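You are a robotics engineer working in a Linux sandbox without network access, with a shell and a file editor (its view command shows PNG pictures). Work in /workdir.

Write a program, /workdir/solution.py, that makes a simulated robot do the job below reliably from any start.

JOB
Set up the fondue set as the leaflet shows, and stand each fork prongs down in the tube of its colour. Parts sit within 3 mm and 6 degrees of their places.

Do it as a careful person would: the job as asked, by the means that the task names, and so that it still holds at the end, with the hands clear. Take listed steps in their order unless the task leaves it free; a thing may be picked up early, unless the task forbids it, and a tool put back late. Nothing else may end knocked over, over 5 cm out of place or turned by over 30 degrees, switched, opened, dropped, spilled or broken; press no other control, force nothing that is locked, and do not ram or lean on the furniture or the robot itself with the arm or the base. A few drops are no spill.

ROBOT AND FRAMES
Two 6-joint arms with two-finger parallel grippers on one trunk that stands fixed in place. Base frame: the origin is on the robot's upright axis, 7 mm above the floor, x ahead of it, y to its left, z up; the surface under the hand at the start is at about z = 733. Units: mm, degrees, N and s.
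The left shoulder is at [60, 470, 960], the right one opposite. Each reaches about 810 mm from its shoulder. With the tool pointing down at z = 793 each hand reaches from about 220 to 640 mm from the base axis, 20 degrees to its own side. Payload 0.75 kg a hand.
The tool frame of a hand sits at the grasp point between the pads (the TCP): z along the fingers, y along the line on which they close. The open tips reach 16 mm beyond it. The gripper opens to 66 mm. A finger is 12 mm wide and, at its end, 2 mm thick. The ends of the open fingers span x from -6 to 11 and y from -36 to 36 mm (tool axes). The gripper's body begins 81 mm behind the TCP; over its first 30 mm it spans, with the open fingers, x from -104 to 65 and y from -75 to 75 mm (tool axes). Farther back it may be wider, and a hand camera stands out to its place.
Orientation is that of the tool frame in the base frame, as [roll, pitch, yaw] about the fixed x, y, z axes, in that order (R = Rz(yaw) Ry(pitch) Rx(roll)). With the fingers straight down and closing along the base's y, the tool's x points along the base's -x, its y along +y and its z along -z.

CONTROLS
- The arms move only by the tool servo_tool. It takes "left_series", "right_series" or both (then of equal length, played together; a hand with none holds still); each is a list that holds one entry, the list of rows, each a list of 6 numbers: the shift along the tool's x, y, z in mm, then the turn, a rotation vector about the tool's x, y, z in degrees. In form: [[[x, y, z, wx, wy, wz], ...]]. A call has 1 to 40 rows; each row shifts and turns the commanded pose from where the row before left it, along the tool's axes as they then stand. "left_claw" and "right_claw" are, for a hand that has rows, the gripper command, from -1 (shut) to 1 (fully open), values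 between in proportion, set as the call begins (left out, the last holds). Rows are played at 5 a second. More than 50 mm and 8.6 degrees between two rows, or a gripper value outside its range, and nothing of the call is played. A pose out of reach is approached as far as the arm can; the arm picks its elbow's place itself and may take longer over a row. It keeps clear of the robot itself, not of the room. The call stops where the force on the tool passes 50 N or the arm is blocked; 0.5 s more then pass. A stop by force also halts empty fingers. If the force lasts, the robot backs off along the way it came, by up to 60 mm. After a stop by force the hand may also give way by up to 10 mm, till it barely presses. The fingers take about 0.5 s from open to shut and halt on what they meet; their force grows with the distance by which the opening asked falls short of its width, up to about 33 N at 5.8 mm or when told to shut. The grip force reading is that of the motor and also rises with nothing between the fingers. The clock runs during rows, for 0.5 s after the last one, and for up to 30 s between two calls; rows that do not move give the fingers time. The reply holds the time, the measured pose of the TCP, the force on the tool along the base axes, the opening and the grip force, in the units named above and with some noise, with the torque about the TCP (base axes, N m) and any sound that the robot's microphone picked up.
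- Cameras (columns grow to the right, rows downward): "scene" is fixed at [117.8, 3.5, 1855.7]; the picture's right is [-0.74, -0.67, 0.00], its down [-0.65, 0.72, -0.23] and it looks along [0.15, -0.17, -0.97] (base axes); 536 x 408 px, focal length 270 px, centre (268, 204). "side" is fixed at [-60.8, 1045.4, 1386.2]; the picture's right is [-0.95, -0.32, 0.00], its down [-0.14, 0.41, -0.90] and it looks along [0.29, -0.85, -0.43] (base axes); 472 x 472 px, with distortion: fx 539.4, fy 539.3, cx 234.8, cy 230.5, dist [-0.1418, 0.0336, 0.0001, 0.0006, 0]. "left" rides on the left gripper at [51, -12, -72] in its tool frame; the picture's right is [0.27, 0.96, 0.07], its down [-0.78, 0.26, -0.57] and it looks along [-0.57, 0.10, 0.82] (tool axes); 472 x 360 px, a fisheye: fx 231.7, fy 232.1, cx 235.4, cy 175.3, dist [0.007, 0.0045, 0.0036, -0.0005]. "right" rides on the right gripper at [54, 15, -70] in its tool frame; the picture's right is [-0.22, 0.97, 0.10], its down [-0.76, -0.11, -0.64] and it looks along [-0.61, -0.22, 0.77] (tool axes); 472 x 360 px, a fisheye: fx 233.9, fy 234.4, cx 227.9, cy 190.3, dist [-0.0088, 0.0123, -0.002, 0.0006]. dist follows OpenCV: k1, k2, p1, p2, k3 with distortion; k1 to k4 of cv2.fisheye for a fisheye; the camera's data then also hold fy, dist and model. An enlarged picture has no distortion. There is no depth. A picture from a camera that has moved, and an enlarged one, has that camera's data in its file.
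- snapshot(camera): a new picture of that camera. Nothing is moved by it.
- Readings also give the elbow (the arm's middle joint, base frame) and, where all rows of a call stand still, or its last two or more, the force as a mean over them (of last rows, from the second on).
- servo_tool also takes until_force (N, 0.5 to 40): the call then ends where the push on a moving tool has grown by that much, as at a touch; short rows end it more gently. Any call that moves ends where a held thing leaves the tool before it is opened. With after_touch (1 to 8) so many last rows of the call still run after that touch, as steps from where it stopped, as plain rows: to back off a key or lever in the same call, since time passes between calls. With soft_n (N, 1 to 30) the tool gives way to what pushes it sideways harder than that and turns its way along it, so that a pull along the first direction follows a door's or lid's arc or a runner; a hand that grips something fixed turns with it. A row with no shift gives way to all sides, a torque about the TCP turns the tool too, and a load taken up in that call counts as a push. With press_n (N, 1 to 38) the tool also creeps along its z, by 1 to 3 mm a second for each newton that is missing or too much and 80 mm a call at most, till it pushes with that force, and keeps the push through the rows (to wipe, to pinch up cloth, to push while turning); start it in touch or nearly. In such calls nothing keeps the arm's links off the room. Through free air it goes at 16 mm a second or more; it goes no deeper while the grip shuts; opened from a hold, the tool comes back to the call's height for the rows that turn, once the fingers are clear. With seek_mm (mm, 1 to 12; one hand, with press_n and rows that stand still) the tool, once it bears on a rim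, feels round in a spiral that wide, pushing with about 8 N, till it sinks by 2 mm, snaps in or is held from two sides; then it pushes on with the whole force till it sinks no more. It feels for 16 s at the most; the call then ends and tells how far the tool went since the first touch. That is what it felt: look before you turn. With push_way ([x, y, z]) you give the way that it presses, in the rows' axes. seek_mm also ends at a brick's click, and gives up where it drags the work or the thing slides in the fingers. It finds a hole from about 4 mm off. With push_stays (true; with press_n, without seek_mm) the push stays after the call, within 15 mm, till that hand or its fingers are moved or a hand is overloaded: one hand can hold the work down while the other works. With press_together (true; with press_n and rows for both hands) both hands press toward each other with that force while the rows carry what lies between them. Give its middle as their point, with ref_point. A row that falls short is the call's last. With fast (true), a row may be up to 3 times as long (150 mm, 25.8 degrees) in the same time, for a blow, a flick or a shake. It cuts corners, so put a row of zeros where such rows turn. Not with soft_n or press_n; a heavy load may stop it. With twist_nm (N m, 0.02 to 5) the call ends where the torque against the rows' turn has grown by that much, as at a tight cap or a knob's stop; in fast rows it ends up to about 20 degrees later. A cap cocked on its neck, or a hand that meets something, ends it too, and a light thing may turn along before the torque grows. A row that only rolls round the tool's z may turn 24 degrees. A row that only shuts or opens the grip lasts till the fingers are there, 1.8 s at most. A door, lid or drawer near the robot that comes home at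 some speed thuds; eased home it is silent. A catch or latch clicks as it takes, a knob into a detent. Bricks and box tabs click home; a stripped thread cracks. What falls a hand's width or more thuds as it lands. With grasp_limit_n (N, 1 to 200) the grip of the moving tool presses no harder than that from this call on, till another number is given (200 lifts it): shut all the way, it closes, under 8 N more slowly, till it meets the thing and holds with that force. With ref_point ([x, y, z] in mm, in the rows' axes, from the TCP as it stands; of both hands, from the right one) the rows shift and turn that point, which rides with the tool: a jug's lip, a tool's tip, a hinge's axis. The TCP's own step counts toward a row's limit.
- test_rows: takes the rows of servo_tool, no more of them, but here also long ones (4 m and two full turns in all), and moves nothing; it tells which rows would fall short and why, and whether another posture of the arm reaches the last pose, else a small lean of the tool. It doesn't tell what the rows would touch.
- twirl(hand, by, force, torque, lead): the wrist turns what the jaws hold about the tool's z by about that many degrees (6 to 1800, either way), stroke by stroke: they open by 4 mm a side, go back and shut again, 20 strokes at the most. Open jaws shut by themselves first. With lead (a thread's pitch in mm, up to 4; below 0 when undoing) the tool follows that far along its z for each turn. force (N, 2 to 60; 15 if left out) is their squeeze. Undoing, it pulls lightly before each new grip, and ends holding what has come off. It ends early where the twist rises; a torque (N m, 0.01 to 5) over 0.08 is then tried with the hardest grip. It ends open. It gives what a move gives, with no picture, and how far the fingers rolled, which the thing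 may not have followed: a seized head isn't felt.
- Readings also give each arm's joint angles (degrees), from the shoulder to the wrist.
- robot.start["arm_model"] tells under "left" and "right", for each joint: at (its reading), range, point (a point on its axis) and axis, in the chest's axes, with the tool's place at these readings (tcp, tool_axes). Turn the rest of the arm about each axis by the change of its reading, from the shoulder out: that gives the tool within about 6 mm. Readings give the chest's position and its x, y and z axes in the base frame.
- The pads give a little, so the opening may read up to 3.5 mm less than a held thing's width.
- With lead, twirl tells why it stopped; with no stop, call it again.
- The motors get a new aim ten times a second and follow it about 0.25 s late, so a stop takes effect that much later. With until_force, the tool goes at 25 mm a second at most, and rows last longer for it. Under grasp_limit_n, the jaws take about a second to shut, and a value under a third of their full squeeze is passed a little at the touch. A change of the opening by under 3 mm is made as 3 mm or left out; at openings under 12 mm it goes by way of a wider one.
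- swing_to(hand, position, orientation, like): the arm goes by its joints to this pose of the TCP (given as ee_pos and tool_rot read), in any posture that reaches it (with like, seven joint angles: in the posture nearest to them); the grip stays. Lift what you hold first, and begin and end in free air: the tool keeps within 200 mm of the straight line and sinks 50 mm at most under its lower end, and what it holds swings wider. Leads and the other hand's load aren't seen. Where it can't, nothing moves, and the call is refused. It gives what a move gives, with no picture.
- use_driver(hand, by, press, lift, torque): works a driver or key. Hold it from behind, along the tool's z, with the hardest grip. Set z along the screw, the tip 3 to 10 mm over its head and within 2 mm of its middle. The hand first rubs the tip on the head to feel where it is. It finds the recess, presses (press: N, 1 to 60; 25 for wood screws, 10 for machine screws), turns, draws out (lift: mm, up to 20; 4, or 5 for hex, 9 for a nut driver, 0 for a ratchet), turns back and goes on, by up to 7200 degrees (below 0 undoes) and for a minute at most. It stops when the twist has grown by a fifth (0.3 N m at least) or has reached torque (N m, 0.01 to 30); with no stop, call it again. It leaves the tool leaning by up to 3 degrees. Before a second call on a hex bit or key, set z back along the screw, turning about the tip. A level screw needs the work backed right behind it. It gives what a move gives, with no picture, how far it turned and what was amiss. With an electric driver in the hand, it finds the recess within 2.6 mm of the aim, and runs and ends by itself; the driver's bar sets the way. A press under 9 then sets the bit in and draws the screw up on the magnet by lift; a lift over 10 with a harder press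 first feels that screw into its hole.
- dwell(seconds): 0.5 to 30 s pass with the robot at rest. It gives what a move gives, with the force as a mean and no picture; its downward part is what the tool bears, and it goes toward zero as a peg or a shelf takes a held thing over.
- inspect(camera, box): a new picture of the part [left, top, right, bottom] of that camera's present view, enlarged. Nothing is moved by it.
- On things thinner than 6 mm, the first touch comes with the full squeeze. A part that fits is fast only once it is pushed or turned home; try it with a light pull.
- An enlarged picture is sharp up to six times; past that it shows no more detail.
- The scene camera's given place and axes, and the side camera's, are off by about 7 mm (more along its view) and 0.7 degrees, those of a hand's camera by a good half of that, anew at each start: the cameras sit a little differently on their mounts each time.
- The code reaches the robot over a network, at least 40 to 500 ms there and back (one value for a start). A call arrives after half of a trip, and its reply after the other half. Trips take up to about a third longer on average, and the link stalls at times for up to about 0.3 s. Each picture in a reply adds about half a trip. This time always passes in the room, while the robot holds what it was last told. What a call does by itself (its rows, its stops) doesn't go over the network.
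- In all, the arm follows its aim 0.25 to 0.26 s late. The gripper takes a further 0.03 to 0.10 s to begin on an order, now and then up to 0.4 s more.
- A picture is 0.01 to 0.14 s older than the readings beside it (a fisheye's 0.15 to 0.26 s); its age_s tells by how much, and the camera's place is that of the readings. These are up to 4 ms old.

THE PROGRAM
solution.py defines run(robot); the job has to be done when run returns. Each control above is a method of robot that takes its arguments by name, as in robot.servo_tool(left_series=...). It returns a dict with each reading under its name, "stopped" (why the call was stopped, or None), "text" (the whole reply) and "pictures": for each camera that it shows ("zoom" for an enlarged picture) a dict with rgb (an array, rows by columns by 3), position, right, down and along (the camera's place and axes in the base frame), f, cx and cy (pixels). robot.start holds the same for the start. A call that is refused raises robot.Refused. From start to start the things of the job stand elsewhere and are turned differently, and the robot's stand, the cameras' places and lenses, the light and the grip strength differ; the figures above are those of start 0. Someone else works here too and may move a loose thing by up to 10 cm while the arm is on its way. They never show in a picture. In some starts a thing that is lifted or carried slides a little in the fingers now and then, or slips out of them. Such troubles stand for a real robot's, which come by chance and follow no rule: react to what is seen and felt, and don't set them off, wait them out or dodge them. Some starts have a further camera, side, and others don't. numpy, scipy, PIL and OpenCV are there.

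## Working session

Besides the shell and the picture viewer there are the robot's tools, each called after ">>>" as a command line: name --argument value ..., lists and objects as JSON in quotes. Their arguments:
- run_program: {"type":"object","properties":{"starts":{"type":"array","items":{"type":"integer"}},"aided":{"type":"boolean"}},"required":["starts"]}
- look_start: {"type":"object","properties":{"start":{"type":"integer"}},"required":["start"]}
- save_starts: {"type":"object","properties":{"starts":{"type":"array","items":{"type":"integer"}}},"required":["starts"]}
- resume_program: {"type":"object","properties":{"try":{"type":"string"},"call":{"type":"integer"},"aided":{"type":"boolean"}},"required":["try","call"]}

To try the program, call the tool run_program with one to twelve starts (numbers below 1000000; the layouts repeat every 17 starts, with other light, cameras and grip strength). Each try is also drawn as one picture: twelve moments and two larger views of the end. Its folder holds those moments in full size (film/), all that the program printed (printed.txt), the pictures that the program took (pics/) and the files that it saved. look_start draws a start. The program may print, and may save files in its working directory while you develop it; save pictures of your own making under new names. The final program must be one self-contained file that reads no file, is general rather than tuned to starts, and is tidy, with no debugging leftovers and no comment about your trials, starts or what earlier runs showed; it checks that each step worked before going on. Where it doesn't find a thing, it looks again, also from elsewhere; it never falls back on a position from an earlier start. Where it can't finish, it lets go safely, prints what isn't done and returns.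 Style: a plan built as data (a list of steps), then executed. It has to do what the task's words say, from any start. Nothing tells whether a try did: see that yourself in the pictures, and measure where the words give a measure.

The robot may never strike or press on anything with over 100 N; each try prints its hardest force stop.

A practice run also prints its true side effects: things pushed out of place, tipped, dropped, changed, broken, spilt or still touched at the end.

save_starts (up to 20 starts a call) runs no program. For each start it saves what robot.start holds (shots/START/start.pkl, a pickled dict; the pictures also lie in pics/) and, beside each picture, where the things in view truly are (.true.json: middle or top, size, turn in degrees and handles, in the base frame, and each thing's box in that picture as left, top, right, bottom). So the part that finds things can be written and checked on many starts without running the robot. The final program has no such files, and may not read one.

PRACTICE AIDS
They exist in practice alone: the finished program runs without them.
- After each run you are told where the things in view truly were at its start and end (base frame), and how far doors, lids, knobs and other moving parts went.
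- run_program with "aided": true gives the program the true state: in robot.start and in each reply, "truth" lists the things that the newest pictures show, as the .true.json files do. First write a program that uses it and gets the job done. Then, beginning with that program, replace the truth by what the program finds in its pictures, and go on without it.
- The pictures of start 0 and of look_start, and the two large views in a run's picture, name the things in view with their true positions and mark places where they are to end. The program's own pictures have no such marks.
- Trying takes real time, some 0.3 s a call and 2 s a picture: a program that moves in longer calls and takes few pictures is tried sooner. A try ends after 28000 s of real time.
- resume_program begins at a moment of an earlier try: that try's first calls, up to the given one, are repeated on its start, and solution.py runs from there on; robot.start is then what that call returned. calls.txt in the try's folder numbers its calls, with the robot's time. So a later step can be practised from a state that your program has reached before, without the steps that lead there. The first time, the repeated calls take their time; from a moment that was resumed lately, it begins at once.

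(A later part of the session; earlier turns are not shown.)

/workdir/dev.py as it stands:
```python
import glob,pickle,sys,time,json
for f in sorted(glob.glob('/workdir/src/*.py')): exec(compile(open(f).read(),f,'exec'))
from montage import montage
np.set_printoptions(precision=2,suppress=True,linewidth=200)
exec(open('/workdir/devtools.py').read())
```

```bash
cd /workdir && cat src/j_work.py; cat dev_tail.py; cat build.sh; cat sub.py
```

```text
# ---------------------------------------------------------------------------
# Skills: calibrating, finding, picking, placing and recovering
# ---------------------------------------------------------------------------

# Where a part is offered in turn until it goes in: along and across the hand, in units of the step's play.
OFFERS = ((0, 0), (0, 0), (1, 0), (-1, 0), (0, 1), (0, -1), (2, 0), (-2, 0))
# The parts of the table at which a hand's camera looks for a thing that doesn't show from above.
LOOKOUTS = ((420, -200), (420, 150), (400, -480), (400, 400), (620, -300), (620, 100))


@dataclass(eq=False)
class Step:
    """One part and its place on the slab."""
    text: str
    parts: list             # any loose one of these serves
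    place: np.ndarray
    depth: float            # how far the part sinks into, or over, what takes it
    stage: int = 0          # the steps of one stage may come in any order
    guides: tuple = ()      # the steps whose parts take this one
    after: tuple = ()       # other steps that have to be done first
    play: float = 1.0       # by how many millimetres an offer is moved after one that failed
    allowed: tuple = (3.0, 6.0)     # how far the part may end from its place, and how far turned
    part: Thing = None      # the part that is in the place
    tries: int = 0
    done: bool = False

    def error(self):
        """How far the part is from its place, as a share of what is allowed."""
        off, kind = inverse(self.place) @ self.part.local, self.part.kind
        yaw = wrap(yaw_of(off), kind.period) if kind.period and not kind.slender else 0.0
        return max(norm(off[:3, 3]) / self.allowed[0], math.hypot(tilt_of(off), yaw) / self.allowed[1])


class Worker:
    def __init__(self, robot):
        self.robot, self.world = robot, World(robot)
        self.planner = Planner(self.world)
        self.shunned = []       # the grasps that were tried since a step last went well

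    # Getting about

    @staticmethod
    def parking(arm):
        return flat(230, 680 * arm.sign, 1080, 50 * arm.sign) @ turn(1, 180)

    def travel(self, arm, tool):
        """Takes a hand to a pose while the other one is out of the way."""
        for other in self.world.arms:
            if other is not arm:
                self.park(other)
        path, arm.ceiling = self.planner.route(arm, tool), -np.inf
        arm.follow(path)
        arm.ceiling = tool[2, 3]

    def park(self, arm):
        if not arm.parked:
            arm.ceiling = -np.inf
            arm.follow(self.planner.route(arm, self.parking(arm)))
            arm.parked = True

    def reset(self, arm):
        """Parks a hand that is high above the table in a way that makes its command known again."""
        arm.swing(self.parking(arm))
        arm.parked = True

    def go_to_see(self, arm, points, distances, seen_from=(), apart=None):
        views = self.planner.viewpoints(arm, points, distances, seen_from, apart)
        if len(views):
            self.travel(arm, views[0])
        return len(views) > 0

    # Finding things

    def prepare(self):
        """Finds the things and calibrates the arms; returns the tube of each colour."""
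        world = self.world
        for arm in world.arms:
            self.reset(arm)
        shot = world.survey()
        self.locate([world.slab])
        for arm in world.arms:
            self.calibrate(arm)
        self.planner.mark_ground()
        return world.tube_colours(shot)

    def calibrate(self, arm):
        """Learns how the camera sits from the fingers, and the errors of the joints from views of the slab."""
        world, seen_from = self.world, []
        for _ in range(3):
            points = apply(world.slab.pose, SLAB.points)
            if not self.go_to_see(arm, points[::20], (170, 230, 300), seen_from, world.slab):
                break
            if not seen_from:
                self.find_mount(arm)
                arm.grip(WIDEST)
            seen_from.append(arm.joints)
            if not world.look(arm, points, [(world.slab, None)], 1)[world.slab].good:
                raise Trouble("the slab isn't where it was")

    def find_mount(self, arm):
        """Fits the fingers at three openings, and takes the fit that agrees best with the other two."""
        world, found = self.world, []
        for opening in (30, 42, 54):
            arm.grip(opening, 5)
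            ends = [(x, y * (opening / 2 + 6), z) for x, z in ((-8, 0), (10, FINGER_TIP + 12)) for y in (-1, 1)]
            shot = world.shots(arm, apply(arm.hand.pose, ends), 1)[0]
            sighting = Sighting(shot.image, seen_fingers(arm.opening))
            found.append((shot, sighting.fit(shot.back @ arm.hand.pose, world.belief.doubt(arm.hand, arm.camera), 16)))
        shot, fit = min(found, key=lambda entry: sum(gap(entry[1].at, other.at)[0] for _, other in found))
        if not fit.good:
            raise Trouble(f"the {arm.side} camera doesn't show the fingers")
        world.absorb(shot, arm.hand, fit)

    def locate(self, parts):
        """One of these that is loose and whose place is known; if there is none, the hands' cameras search."""
        world, parts = self.world, [part for part in parts if not part.seated]
        for x, y in LOOKOUTS:
            if any(part.located for part in parts):
                break
            arm = next(arm for arm in world.arms if arm.sign * y > 0)
            area = apply(world.table.pose, [(x + dx, y + dy, 0) for dx in (-60, 60) for dy in (-60, 60)])
            if self.go_to_see(arm, area, (260, 330)):
                world.search(world.top_shot_by(arm), parts)
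        found = [part for part in parts if part.located]
        if not found:
            raise Trouble(f"the {parts[0].name} is nowhere to be seen")
        return found[0]

    @staticmethod
    def near(thing, point, reach=110):
        points = apply(thing.pose, thing.kind.points)
        return points[np.linalg.norm(points - point, axis=1) < reach]

    # Picking

    def pick(self, thing, move):
        world, arm, grasp = self.world, move.arm, move.grasp

        def tool():
            return thing.pose @ move.spin @ grasp.at

        arm.claw = grasp.opening
        self.travel(arm, shift(z=HOVER) @ tool())
        for height in (HOVER, 13):
            if height < HOVER:
                arm.hover(tool(), TIPS, height, 1.5)
            watched = [world.block, thing] if thing.parent is world.block else [thing]
            fits = world.look(arm, self.near(thing, tool()[:3, 3]), [(each, world.nudge(each)) for each in watched])
            if not fits[thing].good:
                thing.missed.append(thing.middle)
                raise Trouble(f"the {thing.name} isn't where it was")
        arm.hover(tool(), TIPS, 4, 1.2)
        if arm.sink(tool(), TIPS) > 2.5:
            raise Trouble(f"the fingers don't get down to the {thing.name}")
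        arm.grip(0)
        if arm.empty or not -4.5 < arm.opening - grasp.width < 3:
            arm.grip(grasp.opening)
            thing.missed.append(thing.middle)
            raise Trouble(f"the fingers didn't close on the {thing.name}")
        self.take(arm, thing, move)
        arm.straight(shift(z=HOVER) @ arm.hand.pose, 8)
        self.look_in_hand(arm)

    def take(self, arm, thing, move):
        """From now on the thing rides in the hand. The pads have centred it, and may have turned a thin wall."""
        local, spin = inverse(arm.hand.pose) @ thing.pose @ move.spin, adjoint(inverse(move.spin))
        doubt = spin @ self.world.belief.doubt(thing, arm.hand) @ spin.T
        doubt += loose((0.4, 0.6, 0.4, 1, 0.5, 1 if move.grasp.width > 6 else 3.5), move.grasp.at @ shift(z=10))
        local[1, 3] -= (local @ move.grasp.at)[1, 3]
        arm.held, arm.source = thing, (thing.parent, thing.pose)
        thing.put(arm.hand, local, doubt)
        thing.seated, thing.missed = False, []
        arm.load(thing.kind.mass)

    @staticmethod
    def slide(arm):
        """The covariance of a slide in the fingers."""
        return loose((3, 0.4, 3, 3, 5, 1.5), inverse(arm.held.local) @ shift(z=10))

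    def look_in_hand(self, arm):
        thing = arm.held
        for size in (1, 2.5):
            points = self.near(thing, arm.hand.pose[:3, 3], 80 + 30 * size)
            if self.world.look(arm, points, [(thing, size ** 2 * self.slide(arm))])[thing].good:
                return
        raise Trouble(f"the {thing.name} doesn't sit in the hand as it should")

    # Placing

    def set_down(self, arm, places, costs=0.0):
        """Sets the held thing down at the best of these places on the table."""
        thing, place = arm.held, self.planner.place_for(arm, places, 25, costs)
        self.travel(arm, shift(z=25) @ place @ inverse(thing.local))
        self.world.look(arm, self.near(thing, arm.hand.pose[:3, 3], 190), [(thing, self.slide(arm))])
        tool = place @ inverse(thing.local)
        arm.hover(tool, TIPS, 4, 3)
        if arm.sink(tool, TIPS, -1) > 10:
            raise Trouble(f"the {thing.name} doesn't get down to the table")
        self.let_go(arm, place, self.world.table)
        self.world.look(arm, self.near(thing, arm.hand.pose[:3, 3], 190), [(thing, self.world.nudge(thing))])

    def target_of(self, step):
        """The step's place, shifted toward the parts that take it."""
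        shifts = [(guide.part.local - guide.place)[:2, 3] for guide in step.guides]
        return self.world.slab.pose @ shift(*np.mean([(0, 0), *shifts], 0)) @ step.place

    def look_at_place(self, arm, step, height):
        """Measures the held part against what takes it."""
        world, thing = self.world, arm.held
        takers = [world.slab] + [guide.part for guide in step.guides]
        things = [(taker, world.nudge(taker, 2, 1)) for taker in takers] + [(thing, self.slide(arm))]
        below = max(height - step.depth + 10, 0) * UP
        points = self.near(thing, arm.hand.pose[:3, 3], 190)
        fits = world.look(arm, np.vstack([points, points - below]), things)
        if not any(fits[taker].good for taker in takers) and not fits[world.slab].hidden:
            raise Trouble("the slab isn't where it was")
        if not fits[thing].good:
            self.look_in_hand(arm)
        if thing.kind.slender:
            points = self.near(thing, thing.pose[:3, 3], 50)
            world.look(arm, np.vstack([points, points - below]), [(world.slab, None), (thing, None)], 1)

    def insert(self, arm, step):
        """Brings the held part down into its place and lets go."""
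        thing, rise, target = arm.held, step.depth + 25, self.target_of(step)
        spin = inverse(target) @ self.planner.place_for(arm, target @ thing.kind.turns, rise)

        def aim(along=0, across=0):
            tool = self.target_of(step) @ spin @ inverse(thing.local)
            aside = step.play * (across * tool[:3, 1] + along * np.cross(tool[:3, 1], UP))
            return shift(*aside[:2]) @ tool, thing.local[:3, 3]

        self.travel(arm, shift(z=rise) @ aim()[0])
        self.look_at_place(arm, step, rise)
        for offer in OFFERS:
            self.planner.place_for(arm, (self.target_of(step) @ spin)[None], rise)
            arm.hover(*aim(), step.depth + 7, 1.5)
            self.look_at_place(arm, step, step.depth + 7)
            arm.hover(*aim(*offer), step.depth + 2.5, 0.7)
            if arm.sink(*aim(*offer), 2) < 4:
                break
        else:
            raise Trouble(f"the {thing.name} doesn't go into its place")
        arm.hover(*aim(*offer), 0.6, 0.8 * step.play, 5, free=False)
        self.let_go(arm, self.target_of(step) @ spin, self.world.slab)

    def let_go(self, arm, target, onto):
        """Opens the fingers and lifts the hand clear."""
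        thing = arm.held
        arm.load(0.0)
        turned = turn(2, yaw_of(thing.pose @ inverse(target))) @ target
        place = pose([*thing.pose[:2, 3], target[2, 3]], turned[:3, :3])
        arm.held = None
        thing.put(onto, inverse(onto.pose) @ place, loose((0, 0, 0.3, 0.3, 0.3, 0), upright_at(place, (0, 0, 0))))
        thing.loosen(self.world.nudge(thing, 1, 1.5))
        arm.grip(min(arm.opening + RELEASE, WIDEST))
        top = apply(place, thing.kind.points)[:, 2].max()
        arm.straight(shift(z=max(HOVER, top + 20 - apply(arm.hand.pose, TIPS)[2])) @ arm.hand.pose, 10)

    def look_at_seated(self, arm, thing):
        """Measures a part that was put in its place, from other sides if it doesn't show."""
        world, seen_from = self.world, []
        if thing.kind.slender:
            thing.loosen(loose((1, 1, 0.5, 3, 3, 10), shift(z=25)))
        settling = loose((3, 3, 3, 3, 3, 3 if thing.kind.period else 0))
        while True:
            points = self.near(thing, thing.middle)
            if world.look(arm, points, [(world.slab, None), (thing, settling)])[thing].good:
                return
            seen_from.append(arm.joints)
            if len(seen_from) > 2 or not self.go_to_see(arm, points[::5], (110, 160), seen_from, thing):
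                thing.lose()
                raise Trouble(f"the {thing.name} didn't stay in its place")

    def bed(self, thing, place):
        """A part that seems to be about as low as its place, or lower, rests on what takes it."""
        if thing.local[2, 3] - place[2, 3] < 1.2:
            at = shift(z=place[2, 3] - thing.local[2, 3]) @ thing.local
            self.world.belief.absorb(thing, self.world.slab, at, np.diag([0, 0, 10, 0, 0, 0]))

    def install(self, step):
        """Carries out one step, by way of the table if no single grasp serves."""
        self.locate([self.world.slab])
        thing = step.part or self.locate(step.parts)
        for _ in range(3):
            move = self.planner.move_for(thing, self.target_of(step), step.depth + 25, self.shunned)
            self.shunned.append(move.grasp)
            self.pick(thing, move)
            if move.spot is None:
                self.insert(move.arm, step)
                self.look_at_seated(move.arm, thing)
                self.bed(thing, step.place)
                thing.seated, step.part, self.shunned = True, thing, []
                return
            self.set_down(move.arm, move.spot @ thing.kind.turns)
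            self.shunned.pop()
            self.park(move.arm)
        raise Trouble(f"the {thing.name} doesn't come within reach of its place")

    # Recovering

    def look_over(self):
        for arm in self.world.arms:
            self.park(arm)
        self.world.survey()

    @staticmethod
    def back_off(arm):
        """Lifts a hand to the height from which it came down, and notes if it has lost its load."""
        if arm.held and arm.empty:
            arm.load(0.0)
            arm.held.lose()
            arm.held = None
        rise, arm.ceiling = arm.ceiling - arm.hand.pose[2, 3], -np.inf
        if rise > 5:
            arm.straight(shift(z=rise) @ arm.hand.pose, 10)

    def put_back(self, arm):
        """Sets the held thing down where it was taken, or on free table near there."""
        thing, (support, source) = arm.held, arm.source
        places, costs = self.planner.free_places(thing)
        costs += np.linalg.norm(carried(places, thing.shape.middle[None])[:, 0] - apply(source, thing.shape.middle),
                                axis=1) / 150
        if support is self.world.table:
            places, costs = np.concatenate([places, [source]]), np.append(costs, 0)
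        turns = thing.kind.turns
        self.set_down(arm, (places[:, None] @ turns).reshape(-1, 4, 4), np.repeat(costs, len(turns)))

    def recover(self):
        """After a trouble: both hands empty and parked."""
        for arm in self.world.arms:
            if not arm.parked:
                self.back_off(arm)
                if arm.held:
                    self.put_back(arm)
                self.park(arm)
                self.reset(arm)

    def retreat(self):
        """The last resort: a hand lowers what it holds until it bears on something, lets go, rises and swings away."""
        for arm in self.world.arms:
            start, table = arm.hand.pose, self.world.table.pose[2, 3]
            if arm.held:
                lowest = apply(arm.held.pose, arm.held.kind.points)[:, 2].min()
                arm.held.lose()
                arm.held = None
                arm.sink(shift(z=table - lowest) @ start, TIPS)
                arm.grip(arm.opening + RELEASE)
            if not arm.parked:
                tools = np.array([shift(z=rise) @ start for rise in np.arange(0, max(table + 300 - start[2, 3], 1), 20)])
                arm.straight(tools[np.isfinite(strain(arm.joints_for(tools), 7)).cumprod().sum() - 1])
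                self.reset(arm)

# ======== dev instrumentation ========
import time, traceback, pickle, os
np.set_printoptions(precision=1,suppress=True,linewidth=200)
LOG=open('log.txt','w'); G={'truth':[], 'n':0,'clock':0,'t0':time.time(),'call':0,'shots':[]}
def log(*a): print('%5.0f #%d'%(G['clock'],G['call']),*a,file=LOG,flush=True)
class Spy:
    def __init__(s,r): s.r=r; s.start=r.start; s.Refused=r.Refused
    def __getattr__(s,n):
        def f(**k):
            r=getattr(s.r,n)(**k); G['call']+=1; G['clock']=r.get('clock',G['clock']); G['reply']=r
            if r.get('truth'): G['truth']=r['truth']
            if r.get('stopped'): log('STOPPED',*[r[s+k] for s in('left','right') if s in r['stopped'] for k in('_wrist_force','_joint angles','_opening')])
            for line in r.get('text','').split('\n'):
                if any(w in line.lower() for w in('sound','thud','click','heard')): log('SOUND',line[:150])
            return r
        return f
def wrapm(cls,name,after=None,before=None):
    old=getattr(cls,name)
    def new(*a,**k):
        if before: before(*a,**k)
        r=old(*a,**k)
        if after: after(r,*a,**k)
        return r
    setattr(cls,name,staticmethod(new) if isinstance(cls.__dict__[name],staticmethod) else new)
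def sd(w,a,b): return np.sqrt(np.diag(w.belief.doubt(a,b)))
def _pre(w,shot,thing,jolt=None,news=True,margin=0): G['pre']=shot.back@thing.pose
def _meas(fit,w,shot,thing,jolt=None,news=True,margin=0):
    G["w"]=w
    if not shot.arm and jolt is None and (thing.parent is w.table or thing.parent is w.slab and fit.length>600): return
    if not hasattr(shot,'n'): G['n']+=1; shot.n=G['n']; shot.out=np.ascontiguousarray((255*(shot.image.rgb[...,::-1]/255.)**.7).astype('u1'))
    if not shot.arm:
        mv=gap(G['pre'],shot.back@thing.pose); G.setdefault('top',[]).append('%s%s %.2f/%d%s'%(thing.name.split()[-1 if not thing.colour else 0][:4],'*'*thing.seated,fit.score,fit.length,' MOVED %.1f %.1f'%mv if sum(mv)>.01 else ''))
        draw(shot.out,w,shot,thing,(0,0,255) if fit.score>SEEN else (255,0,255)); return
    c=shift(*thing.shape.middle); d=unstep(inverse(G['pre']@c)@fit.at@c)
    log('   pic',shot.n,thing.name,'score %.2f len %d'%(fit.score,fit.length),'d',d,'' if fit.score>SEEN else 'MISS')
    if fit.length>0:
        draw(shot.out,w,shot,thing,(0,0,255) if fit.score>SEEN else (255,0,255)); cv2.imwrite('o%03d.jpg'%shot.n,shot.out,[1,85])
    if KEEP and shot.arm: G['shots'].append(dict(n=shot.n,name=thing.name,kind=thing.kind.name,pic=dict(rgb=shot.image.rgb,f=shot.image.f,cx=shot.image.centre[0]+.5,cy=shot.image.centre[1]+.5),at=shot.back@thing.pose,pre=G['pre'],score=fit.score,hand=shot.back@shot.arm.hand.pose,opening=shot.arm.opening,held=shot.arm.held is thing,table=shot.back@w.table.pose,others=[(t.kind.name,shot.back@t.pose) for t in w.others(thing)]))
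KEEP=False
wrapm(World,'measure',_meas,_pre)
def true_rel(w,thing):
    """truth of a thing (nearest of its kind) relative to the true slab, next to the belief"""
    T=G['truth']; sl=[t for t in T if t['name']=='slate slab']; c=apply(thing.pose,CENTRE[thing.kind.name]); C=[t for t in T if NAMES.get(t['name']) is thing.kind]
    if sl: G['slab']=flat(*sl[0]['centre'],sl[0]['yaw'])@shift(z=-43.5)
    if not C or 'slab' not in G: return ''
    t=min(C,key=lambda t:norm(c-t['centre'])); rel=apply(inverse(G['slab']),t['centre'])
    return 'true %s yaw %.0f tilt %s belief-true %s'%(rel,wrap(t['yaw']-yaw_of(G['slab'])),t['tilt'],apply(inverse(w.slab.pose),c)-rel)
def _look(r,w,arm,points,things,most=2):
    th=things[-1][0]; log('  ',th.name,'tilt %.1f'%tilt_of(th.pose),true_rel(w,th),*(['inhand',th.local[:3,3],'sd',sd(w,th,w.slab)[:3]] if th is arm.held and th.kind is FORK else []))
wrapm(World,'look',_look)
wrapm(World,'find',lambda r,w,sh,se,th:log('find',th.name,(th.middle,round(tilt_of(th.pose)),true_rel(w,th)) if th.located else 'NOT FOUND'))
def _srv(shot,w):
    log('survey',', '.join(G.pop('top',[])))
    if hasattr(shot,'n'): cv2.imwrite('s%03d.jpg'%shot.n,shot.out,[1,80])
wrapm(World,'survey',_srv)
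def _ins(r,k,step): log('DONE',step.part.name,'error %.2f'%step.error(),unstep(inverse(step.place)@step.part.local),true_rel(k.world,step.part))
wrapm(Worker,'install',_ins)
wrapm(Worker,'find_mount',lambda f,k,arm:log('mount',k.world.belief.mean[arm.camera.index]))
wrapm(Worker,'calibrate',lambda r,k,arm:log('calib',arm.side,'off',k.world.belief.mean[arm.offsets],'base',k.world.belief.mean[arm.base.index],'cam',k.world.belief.mean[arm.camera.index],'sd',sd(k.world,arm.hand,k.world.slab)))
wrapm(Planner,'move_for',lambda m,p,th,*a,**k:log('MOVE',th.name,m.arm.side,'cost %.1f'%m.cost,'grasp',[g is m.grasp for g in th.kind.grasps].index(True),'final' if m.spot is None else apply(m.spot,th.shape.middle),'real %.0f'%(time.time()-G['t0'])))
def _str(r,arm,tool,*a,**k): log('     straight err',arm.hand.pose[:3,3]-tool[:3,3],'%.1f'%gap(arm.hand.pose,tool)[1],'open',arm.opening)
wrapm(Arm,'straight',_str)
def _crp(r,arm,tool,point,*a,**k): log('     creep err',apply(arm.hand.pose,point)-apply(tool,point),'%.1f'%gap(arm.hand.pose,tool)[1],'sl',''.join('-0+'[int(round(v))+1] for v in arm.slack),'open',arm.opening)
wrapm(Arm,'creep',_crp)
wrapm(Arm,'grip',lambda r,arm,o,*a,**k:log('   grip',o,'->',arm.opening,G['reply'][arm.side+'_grip_force']))
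G['moves']=[]
def _fb(arm,path,free=True): G['mv']=dict(side=arm.side,q0=arm.joints.copy(),goal=path[-1],rows=len(path),free=free,s0=arm.slack.copy())
def _fa(r,arm,path,free=True):
    fr=chain(arm.joints); lev=np.zeros(6)
    if arm.held and arm.mass: m=apply(fr[-1]@arm.held.local,arm.held.shape.middle); lev=np.array([np.cross(m-f[:3,3],UP)@f[:3,k] for f,k in zip(fr,JOINT_AXES)])
    G['moves'].append(dict(G['mv'],q=arm.joints.copy(),cmd=arm.command.copy(),slack=arm.slack.copy(),held=arm.held.kind.name if arm.held and arm.mass else '',lev=lev,F=np.r_[G['reply'][arm.side+'_wrist_force'],G['reply'][arm.side+'_moment']],call=G['call']))
wrapm(Arm,'follow',_fa,_fb)
wrapm(Worker,'travel',lambda r,k,arm,tool:log('   travel',arm.side,'err',arm.hand.pose[:3,3]-tool[:3,3],'q',np.round(arm.joints).astype(int),'open',arm.opening))
wrapm(Arm,'sink',lambda r,arm,tool,point,*a:log('   sink',arm.offset(tool,point)))
wrapm(Arm,'hover',lambda r,arm,tool,point,h,*a,**k:log('   hover',h,arm.offset(tool,point)))
_init=Trouble.__init__
def dump(w,name):
    fr=[w.table,w.overhead]+w.things+[f for a in w.arms for f in(a.base,a.hand,a.camera)]; ix=lambda f:next((i for i,g in enumerate(fr) if g is f),None)
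    pickle.dump(dict(mean=w.belief.mean,cov=w.belief.covariance,frames=[(ix(f.parent),f.nominal,getattr(f,'seated',0)) for f in fr],arms=[dict(joints=a.joints,opening=a.opening,claw=a.claw,parked=a.parked,held=ix(a.held)) for a in w.arms],ground=G.get('ground')),open(name,'wb'))
wrapm(Planner,'mark_ground',lambda r,p:G.update(ground=p.ground))
def _ti(s,*a):
    log('TROUBLE',*a); _init(s,*a)
    if 'w' in G: dump(G['w'],'state%d.pkl'%G['call'])
Trouble.__init__=_ti
_run=run
def run(robot):
    pickle.dump({k:v for k,v in robot.start.items()},open('start.pkl','wb'))
    try: (experiment if 'experiment' in globals() else _run)(Spy(robot))
    except Exception: log(traceback.format_exc()); print(traceback.format_exc()[-160:])
    final(); log('END real %.0f'%(time.time()-G['t0']))
    pickle.dump(G['moves'],open('moves.pkl','wb'))
    if KEEP: pickle.dump(G['shots'],open('shots.pkl','wb'))
_print=print
def print(*a,**k):
    if 'file' in k or not str(a[0]).startswith('Trouble'): _print(*a,**k)
_mk=make_plan
def make_plan(w,t): G['plan']=_mk(w,t); return G['plan']
def final():
    w=G.get('w')
    for st in G.get('plan',[]):
        if st.part: log('FINAL',st.part.name,'tries',st.tries,'error %.2f'%st.error(),true_rel(w,st.part))
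#!/bin/bash
# build.sh            -> final program;  build.sh dev [extra.py] -> instrumented
cd /workdir
cat src/*.py > solution.py
if [ "$1" = dev ]; then cat devtools.py dev_tail.py $2 >> solution.py; fi
python3 -m py_compile solution.py && wc -l solution.py
def sub(path, *pairs):
    s=open(path).read()
    for a,b in pairs:
        assert s.count(a)==1,(path,a,s.count(a))
        s=s.replace(a,b)
    open(path,'w').write(s)
def between(path,a,b,new):
    s=open(path).read(); i=s.index(a); j=s.index(b,i+1) if b else len(s)
    open(path,'w').write(s[:i]+new+s[j:])
```

```bash
cd /workdir && sed -n 75,248p src/d_view.py; cat lg.sh show.sh; cat t_plan.py
```

```text
def edge_maps(tones, slack):
    """For each edge direction, how well each pixel serves as such an edge, at half the picture's size."""
    gx, gy = cv2.Scharr(tones, -1, 1, 0, scale=1 / 32), cv2.Scharr(tones, -1, 0, 1, scale=1 / 32)
    xx, yy, xy = (sum(cv2.split(product)) for product in (gx * gx, gy * gy, gx * gy))
    power = np.hypot(xx - yy, 2 * xy)
    angle = 0.5 * np.arctan2(2 * xy, xx - yy)
    ridge = power / (cv2.dilate(power, np.ones((3, 3))) + 1e-9)
    strength = 255 * power / (power + 0.04 ** 2) * ridge
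    kernel = cv2.getStructuringElement(cv2.MORPH_ELLIPSE, (2 * slack + 1,) * 2)
    maps = []
    for k in range(DIRECTIONS):
        fit = np.cos(angle - np.float32(k * np.pi / DIRECTIONS)) ** 2
        fit *= fit * fit
        single = cv2.dilate((strength * fit * fit).astype(np.uint8), kernel)
        maps.append(cv2.GaussianBlur(single, (0, 0), 1.2)[::2, ::2].astype(np.uint16))
    return maps


def match_edges(maps, pixels, normals, low, size):
    """The mean edge response of at most 250 points, shifted from low on in steps of two pixels."""
    total = np.zeros(size[::-1], np.uint16)
    bins = np.round(np.arctan2(normals[:, 1], normals[:, 0]) / np.pi * DIRECTIONS).astype(int) % DIRECTIONS
    height, width = maps[0].shape
    for (x, y), k in zip(np.round((pixels + low) / 2).astype(int).tolist(), bins.tolist()):
        x0, y0, x1, y1 = max(x, 0), max(y, 0), min(x + size[0], width), min(y + size[1], height)
        if x0 < x1 and y0 < y1:
            total[y0 - y:y1 - y, x0 - x:x1 - x] += maps[k][y0:y1, x0:x1]
    return total.astype(np.float32) / (255 * max(len(pixels), 1))


def peaks(response, count, radius):
    """The highest cells of a map that lie this far apart, each with its value."""
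    found = []
    for _ in range(count):
        row, column = map(int, np.unravel_index(response.argmax(), response.shape))
        found.append(((row, column), float(response[row, column])))
        cv2.circle(response, (column, row), radius, -1.0, -1)
    return found


def some(count, most):
    return np.unique(np.linspace(0, count - 1, min(count, most)).astype(int))


@dataclass
class Fit:
    """A shape's pose in the axes of a picture, and what the edges tell about a step from there."""
    at: np.ndarray
    score: float = 0.0
    length: float = 0.0
    information: np.ndarray = None
    pull: np.ndarray = None

    @property
    def good(self):
        return self.score > SEEN

    @property
    def hidden(self):
        """Whether too little of the shape would show to tell anything."""
        return self.length < 40


class Sighting:
    """One shape in one picture, behind the shapes that may hide it (each with its pose and a margin)."""

    def __init__(self, image, shape, screens=()):
        self.image, self.shape, self.screens = image, shape, screens

    def scale(self, at):
        """Pixels per millimetre."""
        return self.image.f / max(apply(at, self.shape.middle)[2], 60.0)

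    def edges(self, at, pitch=4.0):
        """The visible edge points, their tangents, edge numbers, and the share of pitch that each covers."""
        eye, spacing = inverse(at)[:3, 3], pitch / self.scale(at)
        points, tangents, numbers = self.shape.outline(eye, spacing)
        seen = apply(at, points)
        keep = np.flatnonzero((seen[:, 2] > 15) & self.image.contains(self.image.pixels(seen)))
        keep = keep[~self.shape.hides(points[keep], eye)]
        for shape, place, margin in self.screens:
            back = inverse(place)
            keep = keep[~shape.hides(apply(back, seen[keep]), back[:3, 3], margin)]
        stretch = self.image.normals(seen[keep], tangents[keep] @ at[:3, :3].T)[1]
        return points[keep], tangents[keep], numbers[keep], np.minimum(1, stretch * spacing / pitch)

    def slopes(self, at, points, tangents):
        """The edge points' pixels and normals, and how a step of the shape moves them along the normals."""
        seen = apply(at, points)
        normals = self.image.normals(seen, tangents @ at[:3, :3].T)[0]
        slope = np.c_[normals, -(normals * seen[:, :2]).sum(1) / seen[:, 2]] * self.image.f / seen[:, 2:] @ at[:3, :3]
        return self.image.pixels(seen), normals, np.c_[slope, np.radians(np.cross(points, slope))]

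    def fit(self, expected, covariance, tries=5):
        """The best fit among the poses that the covariance allows."""
        points, tangents, _, cover = self.edges(expected, 8.0)
        if cover.sum() < 5:
            return Fit(expected)
        slopes = self.slopes(expected, points, tangents)[2]
        doubt = float(np.sqrt(np.percentile(((slopes @ covariance) * slopes).sum(1), 98)))
        if doubt < 2.5:
            return self.settle(expected, expected, covariance, doubt + 0.7)
        starts = self.guesses(expected, covariance, points[cover > 0.4], tangents[cover > 0.4], tries)
        fits = [self.settle(start, expected, covariance, 3.5) for start in starts]
        surprise = [self.surprise(fit, expected, covariance) for fit in fits]
        return max(zip(fits, surprise), key=lambda pair: pair[0].score - 0.003 * pair[1])[0]

    @staticmethod
    def surprise(fit, expected, covariance):
        off = unstep(inverse(expected) @ fit.at)
        return float(off @ np.linalg.solve(covariance + 0.1 ** 2 * np.eye(6), off))

    def guesses(self, expected, covariance, points, tangents, keep):
        """Poses drawn from the covariance, each slid over the picture to where its edges match best."""
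        if len(points) < 5:
            return [expected]
        chosen = some(len(points), 160)
        points, tangents, image = points[chosen], tangents[chosen], self.image
        middle = points[np.argmin(np.linalg.norm(points - points.mean(0), axis=1))]
        seen = apply(expected, middle)
        across = np.c_[np.eye(2), -seen[:2] / seen[2]] * image.f / seen[2] @ expected[:3, :3]
        moves = np.c_[across, np.radians(np.cross(middle, across))]
        spot = moves @ covariance @ moves.T + 2.0 * np.eye(2)
        gain = covariance @ moves.T @ np.linalg.inv(spot)
        values, vectors = np.linalg.eigh(covariance - gain @ moves @ covariance)
        root = vectors * np.sqrt(np.maximum(values, 0))
        bend = np.sqrt(np.percentile(((self.slopes(expected, points, tangents)[2] @ root) ** 2).sum(1), 90))
        draws = np.random.default_rng(0).normal(size=(int(np.clip(2 * bend ** 2, 1, 150)), 6))
        draws[0] = 0
        reach = 2 * np.ceil(np.clip(1.7 * np.sqrt(np.diag(spot)), 2, 90)).astype(int)
        shifts = np.stack(np.meshgrid(*(np.arange(-r, r + 1, 2) for r in reach)), -1)
        penalty = 0.004 * ((shifts @ np.linalg.inv(spot)) * shifts).sum(-1)
        found = []
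        for draw in draws:
            at = expected @ step(root @ draw)
            pixels, normals, _ = self.slopes(at, points, tangents)
            response = match_edges(image.maps, pixels, normals, -reach, tuple(reach + 1)) - penalty
            for peak, value in peaks(response, 4, 3):
                found.append((value - 0.002 * draw @ draw, at, image.pixels(apply(at, middle)) + shifts[peak]))
        starts, traces = [], []
        for _, at, aim in sorted(found, key=lambda entry: -entry[0])[:4 * keep]:
            for _ in range(3):
                at = at @ step(gain @ (aim - image.pixels(apply(at, middle))))
            pixels, normals, _ = self.slopes(at, points, tangents)
            if all(np.percentile(np.abs(((pixels - other) * normals).sum(1)), 80) > 2.5 for other in traces):
                starts.append(at)
                traces.append(pixels)
        return starts[:keep]

    def settle(self, at, expected, covariance, slack):
        """Draws the shape onto the edges near it, with a tolerance in pixels that shrinks by rounds."""
        finest = max(0.9, 0.25 * self.scale(at))
        rounds = [s for s in slack * 0.65 ** np.arange(6) if s > 1.1 * finest] + [finest] * 2
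        for sigma in rounds:
            points, tangents, numbers, cover = self.edges(at)
            if cover.sum() < 8:
                return Fit(at)
            pixels, normals, slopes = self.slopes(at, points, tangents)
            offsets, strength = self.image.edges_across(pixels, normals, 2.5 * sigma + 1, 0.8)
            back, move = unstep(inverse(at) @ expected), np.zeros(6)
            for _ in range(4):
                near = strength * np.exp(-0.5 * ((offsets - (slopes @ move)[:, None]) / sigma) ** 2)
                shares = near / (near.sum(1, keepdims=True) + 0.15) * cover[:, None]
                # The points of one edge share its errors, so a long edge counts for less than their sum.
                crowd = np.bincount(numbers, shares.sum(1))[numbers]
                weights = shares / ((0.6 * sigma) ** 2 + crowd * (0.25 * finest) ** 2)[:, None]
                information = slopes.T @ (slopes * weights.sum(1)[:, None])
                pull = slopes.T @ (weights * offsets).sum(1)
                move = back + covariance @ np.linalg.solve(np.eye(6) + information @ covariance,
                                                           pull - information @ back)
            at = at @ step(move)
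        score = float(near.max(1) @ cover / cover.sum())
        return Fit(at, score, 4.0 * cover.sum() / self.scale(at), information, pull - information @ move)
#!/bin/bash
# short view of the logs of a run
for d in runs/$1_start*; do echo "== $d: $(grep END $d/log.txt)"; grep -E 'TROUBLE|SOUND|Error|NOT FOUND' $d/log.txt | sed -E 's/^ *[0-9]+ //; s/TROUBLE (the )?//; s/ was stopped \(stopped in/ stop/; s/\((left|right) hand\): the//; s/\(the readings.*//' | cut -c1-80 | head -${2:-12} | tr '\n' ';'; echo; grep -o -E '[a-z]+\*? [0-9./]+ MOVED [0-9. ]+' $d/log.txt | awk '$4>3||/\*/{printf "%s %s/%s; ",$1,$4,$5}' | cut -c1-200; grep DONE $d/log.txt | sed -E 's/.*DONE (burner |fuel |stove |iron )?(...).*error ([0-9.]+).*/\2 \3/' | tr '\n' ' '; echo; done
#!/bin/bash
# show.sh RUN START FROM TO [exclude-regex] [width]
awk -v a=$3 -v b=$4 '{n=substr($2,2)+0; if(n>=a&&n<=b)print}' runs/$1_start$2/log.txt | grep -v -E "${5:-creep|hover}" | sed -E 's/^ *[0-9]+ //; s/ +/ /g; s/\[ /[/g; s/ \]/]/g; s/belief-true/b-t/; s/score //' | cut -c1-${6:-130}
exec(open('dev.py').read())
import truth
def world_of(s):
    st=pickle.load(open(f'shots/{s}/start.pkl','rb'))
    class R: start=st
    w=World(R); T=truth.things(s); z=[t for t in T if t['name']=='slate slab'][0]['foot_top_z'][0]; w.table.nominal=shift(z=z); w.belief.covariance*=1e-3
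    free={k.name:[t for t in w.things if t.kind is k] for k in NAMES.values()}
    for t in T:
        k=NAMES.get(t['name'])
        if not k or not free[k.name]: continue
        if k is FORK: P=flat(*t['centre'],t['yaw'])@turn(1,-90)
        else: P=flat(*t['centre'],t['yaw'])
        P=P@shift(*-np.array(CENTRE[k.name])); P[2,3]=z+(6 if k is FORK else 12 if k is RING else 5 if k is LEG else 0)
        free[k.name].pop().put(w.table,inverse(w.table.pose)@P,np.zeros((6,6)))
    for a in w.arms: a.joints=solve(inverse(a.shoulder)@flat(230,a.sign*680,1080,a.sign*50)@turn(1,180)); a.parked=True
    return w
if __name__=='__main__':
  for s in map(int,sys.argv[1:]):
    w=world_of(s); P=Planner(w); P.mark_ground(); S=w.slab.pose; t0=time.time(); line=''
    for st in make_plan(w,dict(zip(COLOURS,TUBES))):
        out=[]; th=next(p for p in st.parts if not p.seated); th.seated=True; rise=st.depth+25
        if not th.located: line+=' ?'; continue
        for _ in range(3):
            try: m=P.move_for(th,S@st.place,rise)
            except Trouble as e: out.append('NONE'); break
            a=m.arm; q0=a.joints; t1=th.pose@m.spin@m.grasp.at; k=[g is m.grasp for g in th.kind.grasps].index(True); rows=''; target=S@st.place
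            try:
                a.opening=a.claw=m.grasp.opening; r=P.route(a,shift(z=HOVER)@t1); a.joints=a.joints_for(shift(z=HOVER)@t1); a.held=th; a.opening=m.grasp.width; a.claw=0; th.put(a.hand,inverse(m.grasp.at),np.zeros((6,6)))
                target=P.place_for(a,m.spot@th.kind.turns,25) if m.spot is not None else P.place_for(a,target@th.kind.turns,rise)
                r2=P.route(a,shift(z=rise if m.spot is None else 25)@target@m.grasp.at)
            except Trouble as e: rows='NOROUTE'
            t=inverse(m.grasp.at)[:3,3]
            out.append('%s%.0f%s'%(a.side[0],m.cost,rows)+('(%.0f)'%(np.degrees(np.arctan2(t[2]-12,3-t[0])),) if th.kind is FORK and m.spot is None else ''))
            a.held=None; a.joints=q0; th.put(w.table,inverse(w.table.pose)@target,np.zeros((6,6)))
            if m.spot is None: break
        line+=' '+'>'.join(out)
    print(s,S[:2,3].round(),round(yaw_of(S)),line.replace(', ',','),'t%.0f'%(time.time()-t0),flush=True)
```

```bash
cd /workdir && cat t_j2.py; cat x_ring.py; cat t_hov.py; ls
```

```text
exec(open('dev.py').read())
M=[dict(m,run=f+m['side']) for r in sys.argv[1:] for f in sorted(glob.glob('runs/%s*/moves.pkl'%r)) if 'STOPPED' not in open(f.replace('moves.pkl','log.txt')).read() for m in pickle.load(open(f,'rb')) if m['free']]
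print(len(M),len({m['run'] for m in M}))
q=np.array([m['q'] for m in M]); L=np.array([m['cmd']-m['q'] for m in M]); s=np.array([m['slack'] for m in M]); lev=np.array([m['lev'] for m in M])*.00981/STIFFNESS; d=np.abs(np.array([m['goal']-m['q0'] for m in M])); moved=np.abs(q-np.array([m['q0'] for m in M]))
F=np.array([chain(x) for x in q]); held=np.array([m['held'] for m in M])
def torque(j):
    P=[(0.8,(F[:,1,:3,3]+F[:,2,:3,3])*.5,1),(0.8,F[:,2,:3,3]*.65+F[:,3,:3,3]*.35,2),(0.32,F[:,2,:3,3]*.15+F[:,3,:3,3]*.85,2),(1.0,F[:,4,:3,3]+90*F[:,6,:3,2],4)]
    return sum(m*.00981*(np.cross(p-F[:,j,:3,3],UP)*F[:,j,:3,JOINT_AXES[j]]).sum(1) for m,p,k in P if k>=j) if 0<j<5 else np.zeros(len(q))
side=lambda j:(np.cross(F[:,6,:3,0],UP)*F[:,j,:3,JOINT_AXES[j]]).sum(1)
for j in range(6):
    c=(np.abs(s[:,j])>.9)&(moved[:,j]>.15); T=torque(j); S=s[:,j]; r=held=='iron ring'; p=held=='caquelon'
    X=dict(one=1+0*S,s=S,T=T,sT=S*abs(T),x=side(j),ring=lev[:,j]*r,sring=S*abs(lev[:,j])*r,pot=lev[:,j]*p,spot=S*abs(lev[:,j])*p,sfar=S*(d[:,j]>3))
    A=np.array(list(X.values())).T[c]; y=L[c,j]; w=np.ones(len(y))
    for _ in range(5): b=np.linalg.lstsq(A*w[:,None],y*w,rcond=1e-6)[0]; e=y-A@b; w=1/np.sqrt(1+(e/.4)**2)
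    print(j+1,c.sum(),' '.join('%s %.3f'%kv for kv in zip(X,b) if abs(kv[1])>1e-4),'sd %.2f'%(1.48*np.median(abs(e))),'heavy %.2f'%(1.48*np.median(abs(e[(r|p)[c]]))))
def experiment(robot):
    k=Worker(robot); w=k.world; k.prepare(); a=w.arms[1]; r=w.ring
    rng=np.random.default_rng(int(abs(robot.start['left_ee_pos'][0]*1000+robot.start['left_ee_pos'][1]*10)))
    home=r.pose.copy()
    def cycle():
        for _ in range(3000):
            ang=rng.uniform(0,360); lean=rng.choice([-47,-40,-25,0,25,40,47]); depth=rng.choice([1.7,4,7]); sg=rng.integers(2)
            g=all_round(pinches((64,0,2.5),X_AXIS,-UP,28,44,depth,(lean,)),(ang,))[sg]; t=(r.pose@g.at)[None]
            if k.planner.effort(a,t,HOVER)[0]>3 or norm(chain(a.joints_for(t[0]))[4][:2,3])>510: continue
            ar,ov=k.planner.clearance(a,t,44,r)
            if ar[0]>.2 and ov[0]>-1: break
        g.width=28.5
        log('G ang %.0f lean %d depth %.1f sg %d'%(ang,lean,depth,sg),'abs %.0f'%wrap(ang+yaw_of(r.pose)-[t for t in G['truth'] if t['name']=='iron ring'][0]['yaw']) if any(t['name']=='iron ring' for t in G['truth']) else '')
        k.pick(r,Move(0,a,g,HERE,None)); l0=r.local.copy()
        log('G1',a.opening,unstep(l0@g.at))
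        p=a.hand.pose.copy()
        a.straight(shift(0,60,30)@p,26); a.straight(p,26); k.look_in_hand(a)
        log('G2',a.opening,unstep(r.local@g.at))
        k.set_down(a,(home@turn(2,yaw_of(inverse(home)@r.pose)))[None])
    for i in range(14):
        if not r.located: break
        try: cycle()
        except Trouble:
            attempt(k,k.recover); attempt(k,k.look_over)
import re,glob,sys,numpy as np,collections
D=collections.defaultdict(list)
for f in sorted(sum([glob.glob('runs/%s*/log.txt'%r) for r in sys.argv[1:]],[])):
    name='';cr=[]
    for l in open(f):
        m=re.search(r'MOVE (.*?) (left|right)',l)
        if m: name=m[1].split()[-1]; cr=[]
        m=re.search(r'creep err \[(.*?)\] (\S+) sl (\S+)',l)
        if m: cr.append((*map(float,m[1].split()),float(m[2])))
        m=re.search(r'(hover (\S+)|sink) \[(.*?)\]',l)
        if m:
            if cr: c=np.array(cr); D[name,'sink'+last if m[2] is None else 'h'+m[2]].append((len(cr),np.hypot(*c[-1,:2]),c[-1,3],np.hypot(c[:,0],c[:,1]).max(),float(m[3].split()[2])-float(m[2] or 0)))
            cr=[]; last=m[2] or last
for k,v in D.items():
    v=np.array(v); p=lambda i:'%.1f/%.1f/%.1f'%tuple(np.percentile(v[:,i],[50,90,100]))
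    if len(v)>2: print(*k,len(v),'n',p(0).replace('.0',''),'lat',p(1),'ang',p(2),*(['maxlat',p(3)] if 's' in k[1] else []),'z %.1f..%.1f'%(v[:,4].min(),v[:,4].max()))
__pycache__
build.sh
calib1.py
calib2.py
calib3.py
calib4.py
calib5.py
calib6.py
calib7.py
dev.py
dev_tail.py
devtools.py
exp1.py
exp2.py
exp_head.py
fing.py
fing2.py
fric.py
grip0.py
leaf.py
lg.sh
montage.py
offers.py
ortho0.py
picks.py
pics
runs
shapes_dev.py
shots
show.sh
solution.py
src
src_bak4
src_bak5
start0
sub.py
t2.py
t_a.py
t_col.py
t_edges.py
t_g.py
t_head.py
t_hov.py
t_j.py
t_j2.py
t_lay.py
t_lift.py
t_mount.py
t_plan.py
t_pot.py
t_q.py
t_q2.py
t_see.py
t_top.py
t_v.py
t_vis.py
t_why.py
tab.py
truth.py
v
x_ctl.py
x_force.py
x_keep.py
x_modes.py
x_mount.py
x_probe.py
x_ring.py
x_tip.py
x_views.py
```

```bash
cd /workdir && cp -r src src_bak7 && python3 t_j2.py 024 026; python3 t_hov.py 024 | head -30
```

```text
1727 12
1 368 one 0.001 s 0.212 sfar -0.037 sd 0.15 heavy 0.15
2 1083 one -0.055 s 0.505 T 0.150 sT 0.067 x -0.002 ring 0.127 sring 0.033 pot 0.219 spot 0.100 sfar 0.024 sd 0.26 heavy 0.25
3 549 one -0.161 s 0.367 T 0.032 sT 0.009 x -0.051 ring 0.097 sring 0.005 pot -0.022 spot 0.081 sfar 0.039 sd 0.36 heavy 0.35
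4 1107 one -0.001 s 0.089 T 0.548 sT 0.082 x -0.018 ring 0.046 sring 0.020 pot 0.033 spot -0.005 sfar 0.078 sd 0.26 heavy 0.28
5 1294 one 0.006 s 0.132 T 0.361 sT 0.099 x 0.057 ring 0.004 sring -0.001 pot 0.055 spot -0.012 sfar 0.065 sd 0.28 heavy 0.25
6 1205 one 0.013 s 0.146 x 0.258 ring 0.208 sring -0.004 pot 0.327 spot 0.028 sfar 0.070 sd 0.31 heavy 0.32
cup h13 24 n 2/3.7/8 lat 0.9/1.4/6.8 ang 0.5/1.1/1.3 z -1.5..8.1
cup h4 17 n 2/7.4/8 lat 0.9/1.4/1.8 ang 0.6/1.0/2.0 z -1.7..1.2
cup sink4 17 n 1/3/3 lat 1.2/1.8/1.9 ang 0.7/1.1/1.2 maxlat 1.2/1.8/1.9 z -2.6..1.4
cup h8.5 10 n 4.5/8/8 lat 0.4/1.1/1.1 ang 0.6/0.9/1.2 z -2.4..1.4
cup sink8.5 10 n 1.5/4.1/5 lat 1.2/1.8/4.4 ang 0.5/1.3/1.3 maxlat 1.2/2.1/4.4 z 1.6..6.0
cup h0.6 9 n 2/5/5 lat 0.5/1.1/1.3 ang 0.7/1.0/1.2 z -1.4..3.0
tin h13 11 n 2/4/8 lat 1.1/1.4/1.4 ang 0.6/1.1/1.2 z -1.1..0.5
tin h4 11 n 1/2/3 lat 0.6/1.0/1.1 ang 1.0/1.1/1.1 z -1.1..1.2
tin sink4 11 n 1/3/3 lat 1.1/1.6/2.3 ang 1.0/1.2/1.6 maxlat 1.2/1.6/2.3 z -3.5..0.7
tin h25 14 n 2/8/8 lat 0.8/1.3/1.7 ang 0.6/2.0/2.3 z -1.2..1.5
tin h20.5 14 n 6/8/8 lat 0.6/1.9/2.7 ang 0.4/2.0/2.7 z -2.0..2.5
tin sink20.5 14 n 3/4.7/5 lat 1.3/3.5/5.8 ang 0.8/1.7/2.3 maxlat 1.7/4.0/5.8 z -0.2..17.0
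tin h0.6 10 n 4.5/5/5 lat 0.6/1.9/2.5 ang 0.6/2.1/2.4 z -0.4..3.9
cover h13 15 n 3/7.6/8 lat 0.8/1.4/1.6 ang 0.7/1.6/2.4 z -1.2..2.1
cover h4 18 n 2/8/8 lat 0.8/1.0/2.1 ang 0.9/1.5/2.0 z -2.3..1.3
cover sink4 18 n 2/3/3 lat 1.3/2.4/3.1 ang 0.9/1.7/2.3 maxlat 1.6/2.7/3.1 z -1.9..0.9
cover h17 15 n 2/4.6/6 lat 0.9/1.3/1.4 ang 0.6/0.9/1.4 z -1.4..1.4
cover h12.5 15 n 4/8/8 lat 0.4/1.2/1.9 ang 0.7/1.7/2.0 z -2.9..0.5
cover sink12.5 15 n 3/4/4 lat 0.7/3.0/3.6 ang 0.6/1.9/2.4 maxlat 1.5/3.0/3.6 z -1.1..8.6
cover h0.6 8 n 3.5/5/5 lat 0.9/1.5/1.6 ang 0.7/1.8/2.8 z -1.7..1.5
leg h13 30 n 2/4/8 lat 0.6/1.4/2.9 ang 0.7/1.3/1.5 z -4.0..1.1
leg h4 31 n 2/5/8 lat 0.7/1.1/1.2 ang 0.8/1.2/1.6 z -1.3..1.3
leg sink4 31 n 1/2/3 lat 0.9/1.9/3.8 ang 0.7/1.3/1.6 maxlat 1.0/1.9/3.8 z -2.6..2.2
leg h30 37 n 2/8/8 lat 1.0/1.8/3.4 ang 0.7/2.4/3.2 z -4.5..1.4
leg h25.5 37 n 8/8/8 lat 0.6/2.5/3.1 ang 1.0/2.3/3.3 z -4.3..2.5
leg sink25.5 37 n 4/7/11 lat 0.8/3.3/5.5 ang 1.5/2.6/3.2 maxlat 1.4/3.6/5.5 z -0.9..23.4
leg h0.6 22 n 5/5/5 lat 0.6/1.0/1.5 ang 1.4/2.5/2.7 z -1.2..3.2
ring h13 24 n 2/4.4/8 lat 0.9/1.5/2.0 ang 0.6/1.3/2.2 z -1.4..1.5
ring h4 36 n 2/8/10 lat 0.8/2.0/2.6 ang 0.6/1.3/2.1 z -4.9..1.3
ring sink4 36 n 2/3/5 lat 1.1/2.1/3.1 ang 0.8/1.5/2.3 maxlat 1.5/2.4/3.6 z -2.8..90.2
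```

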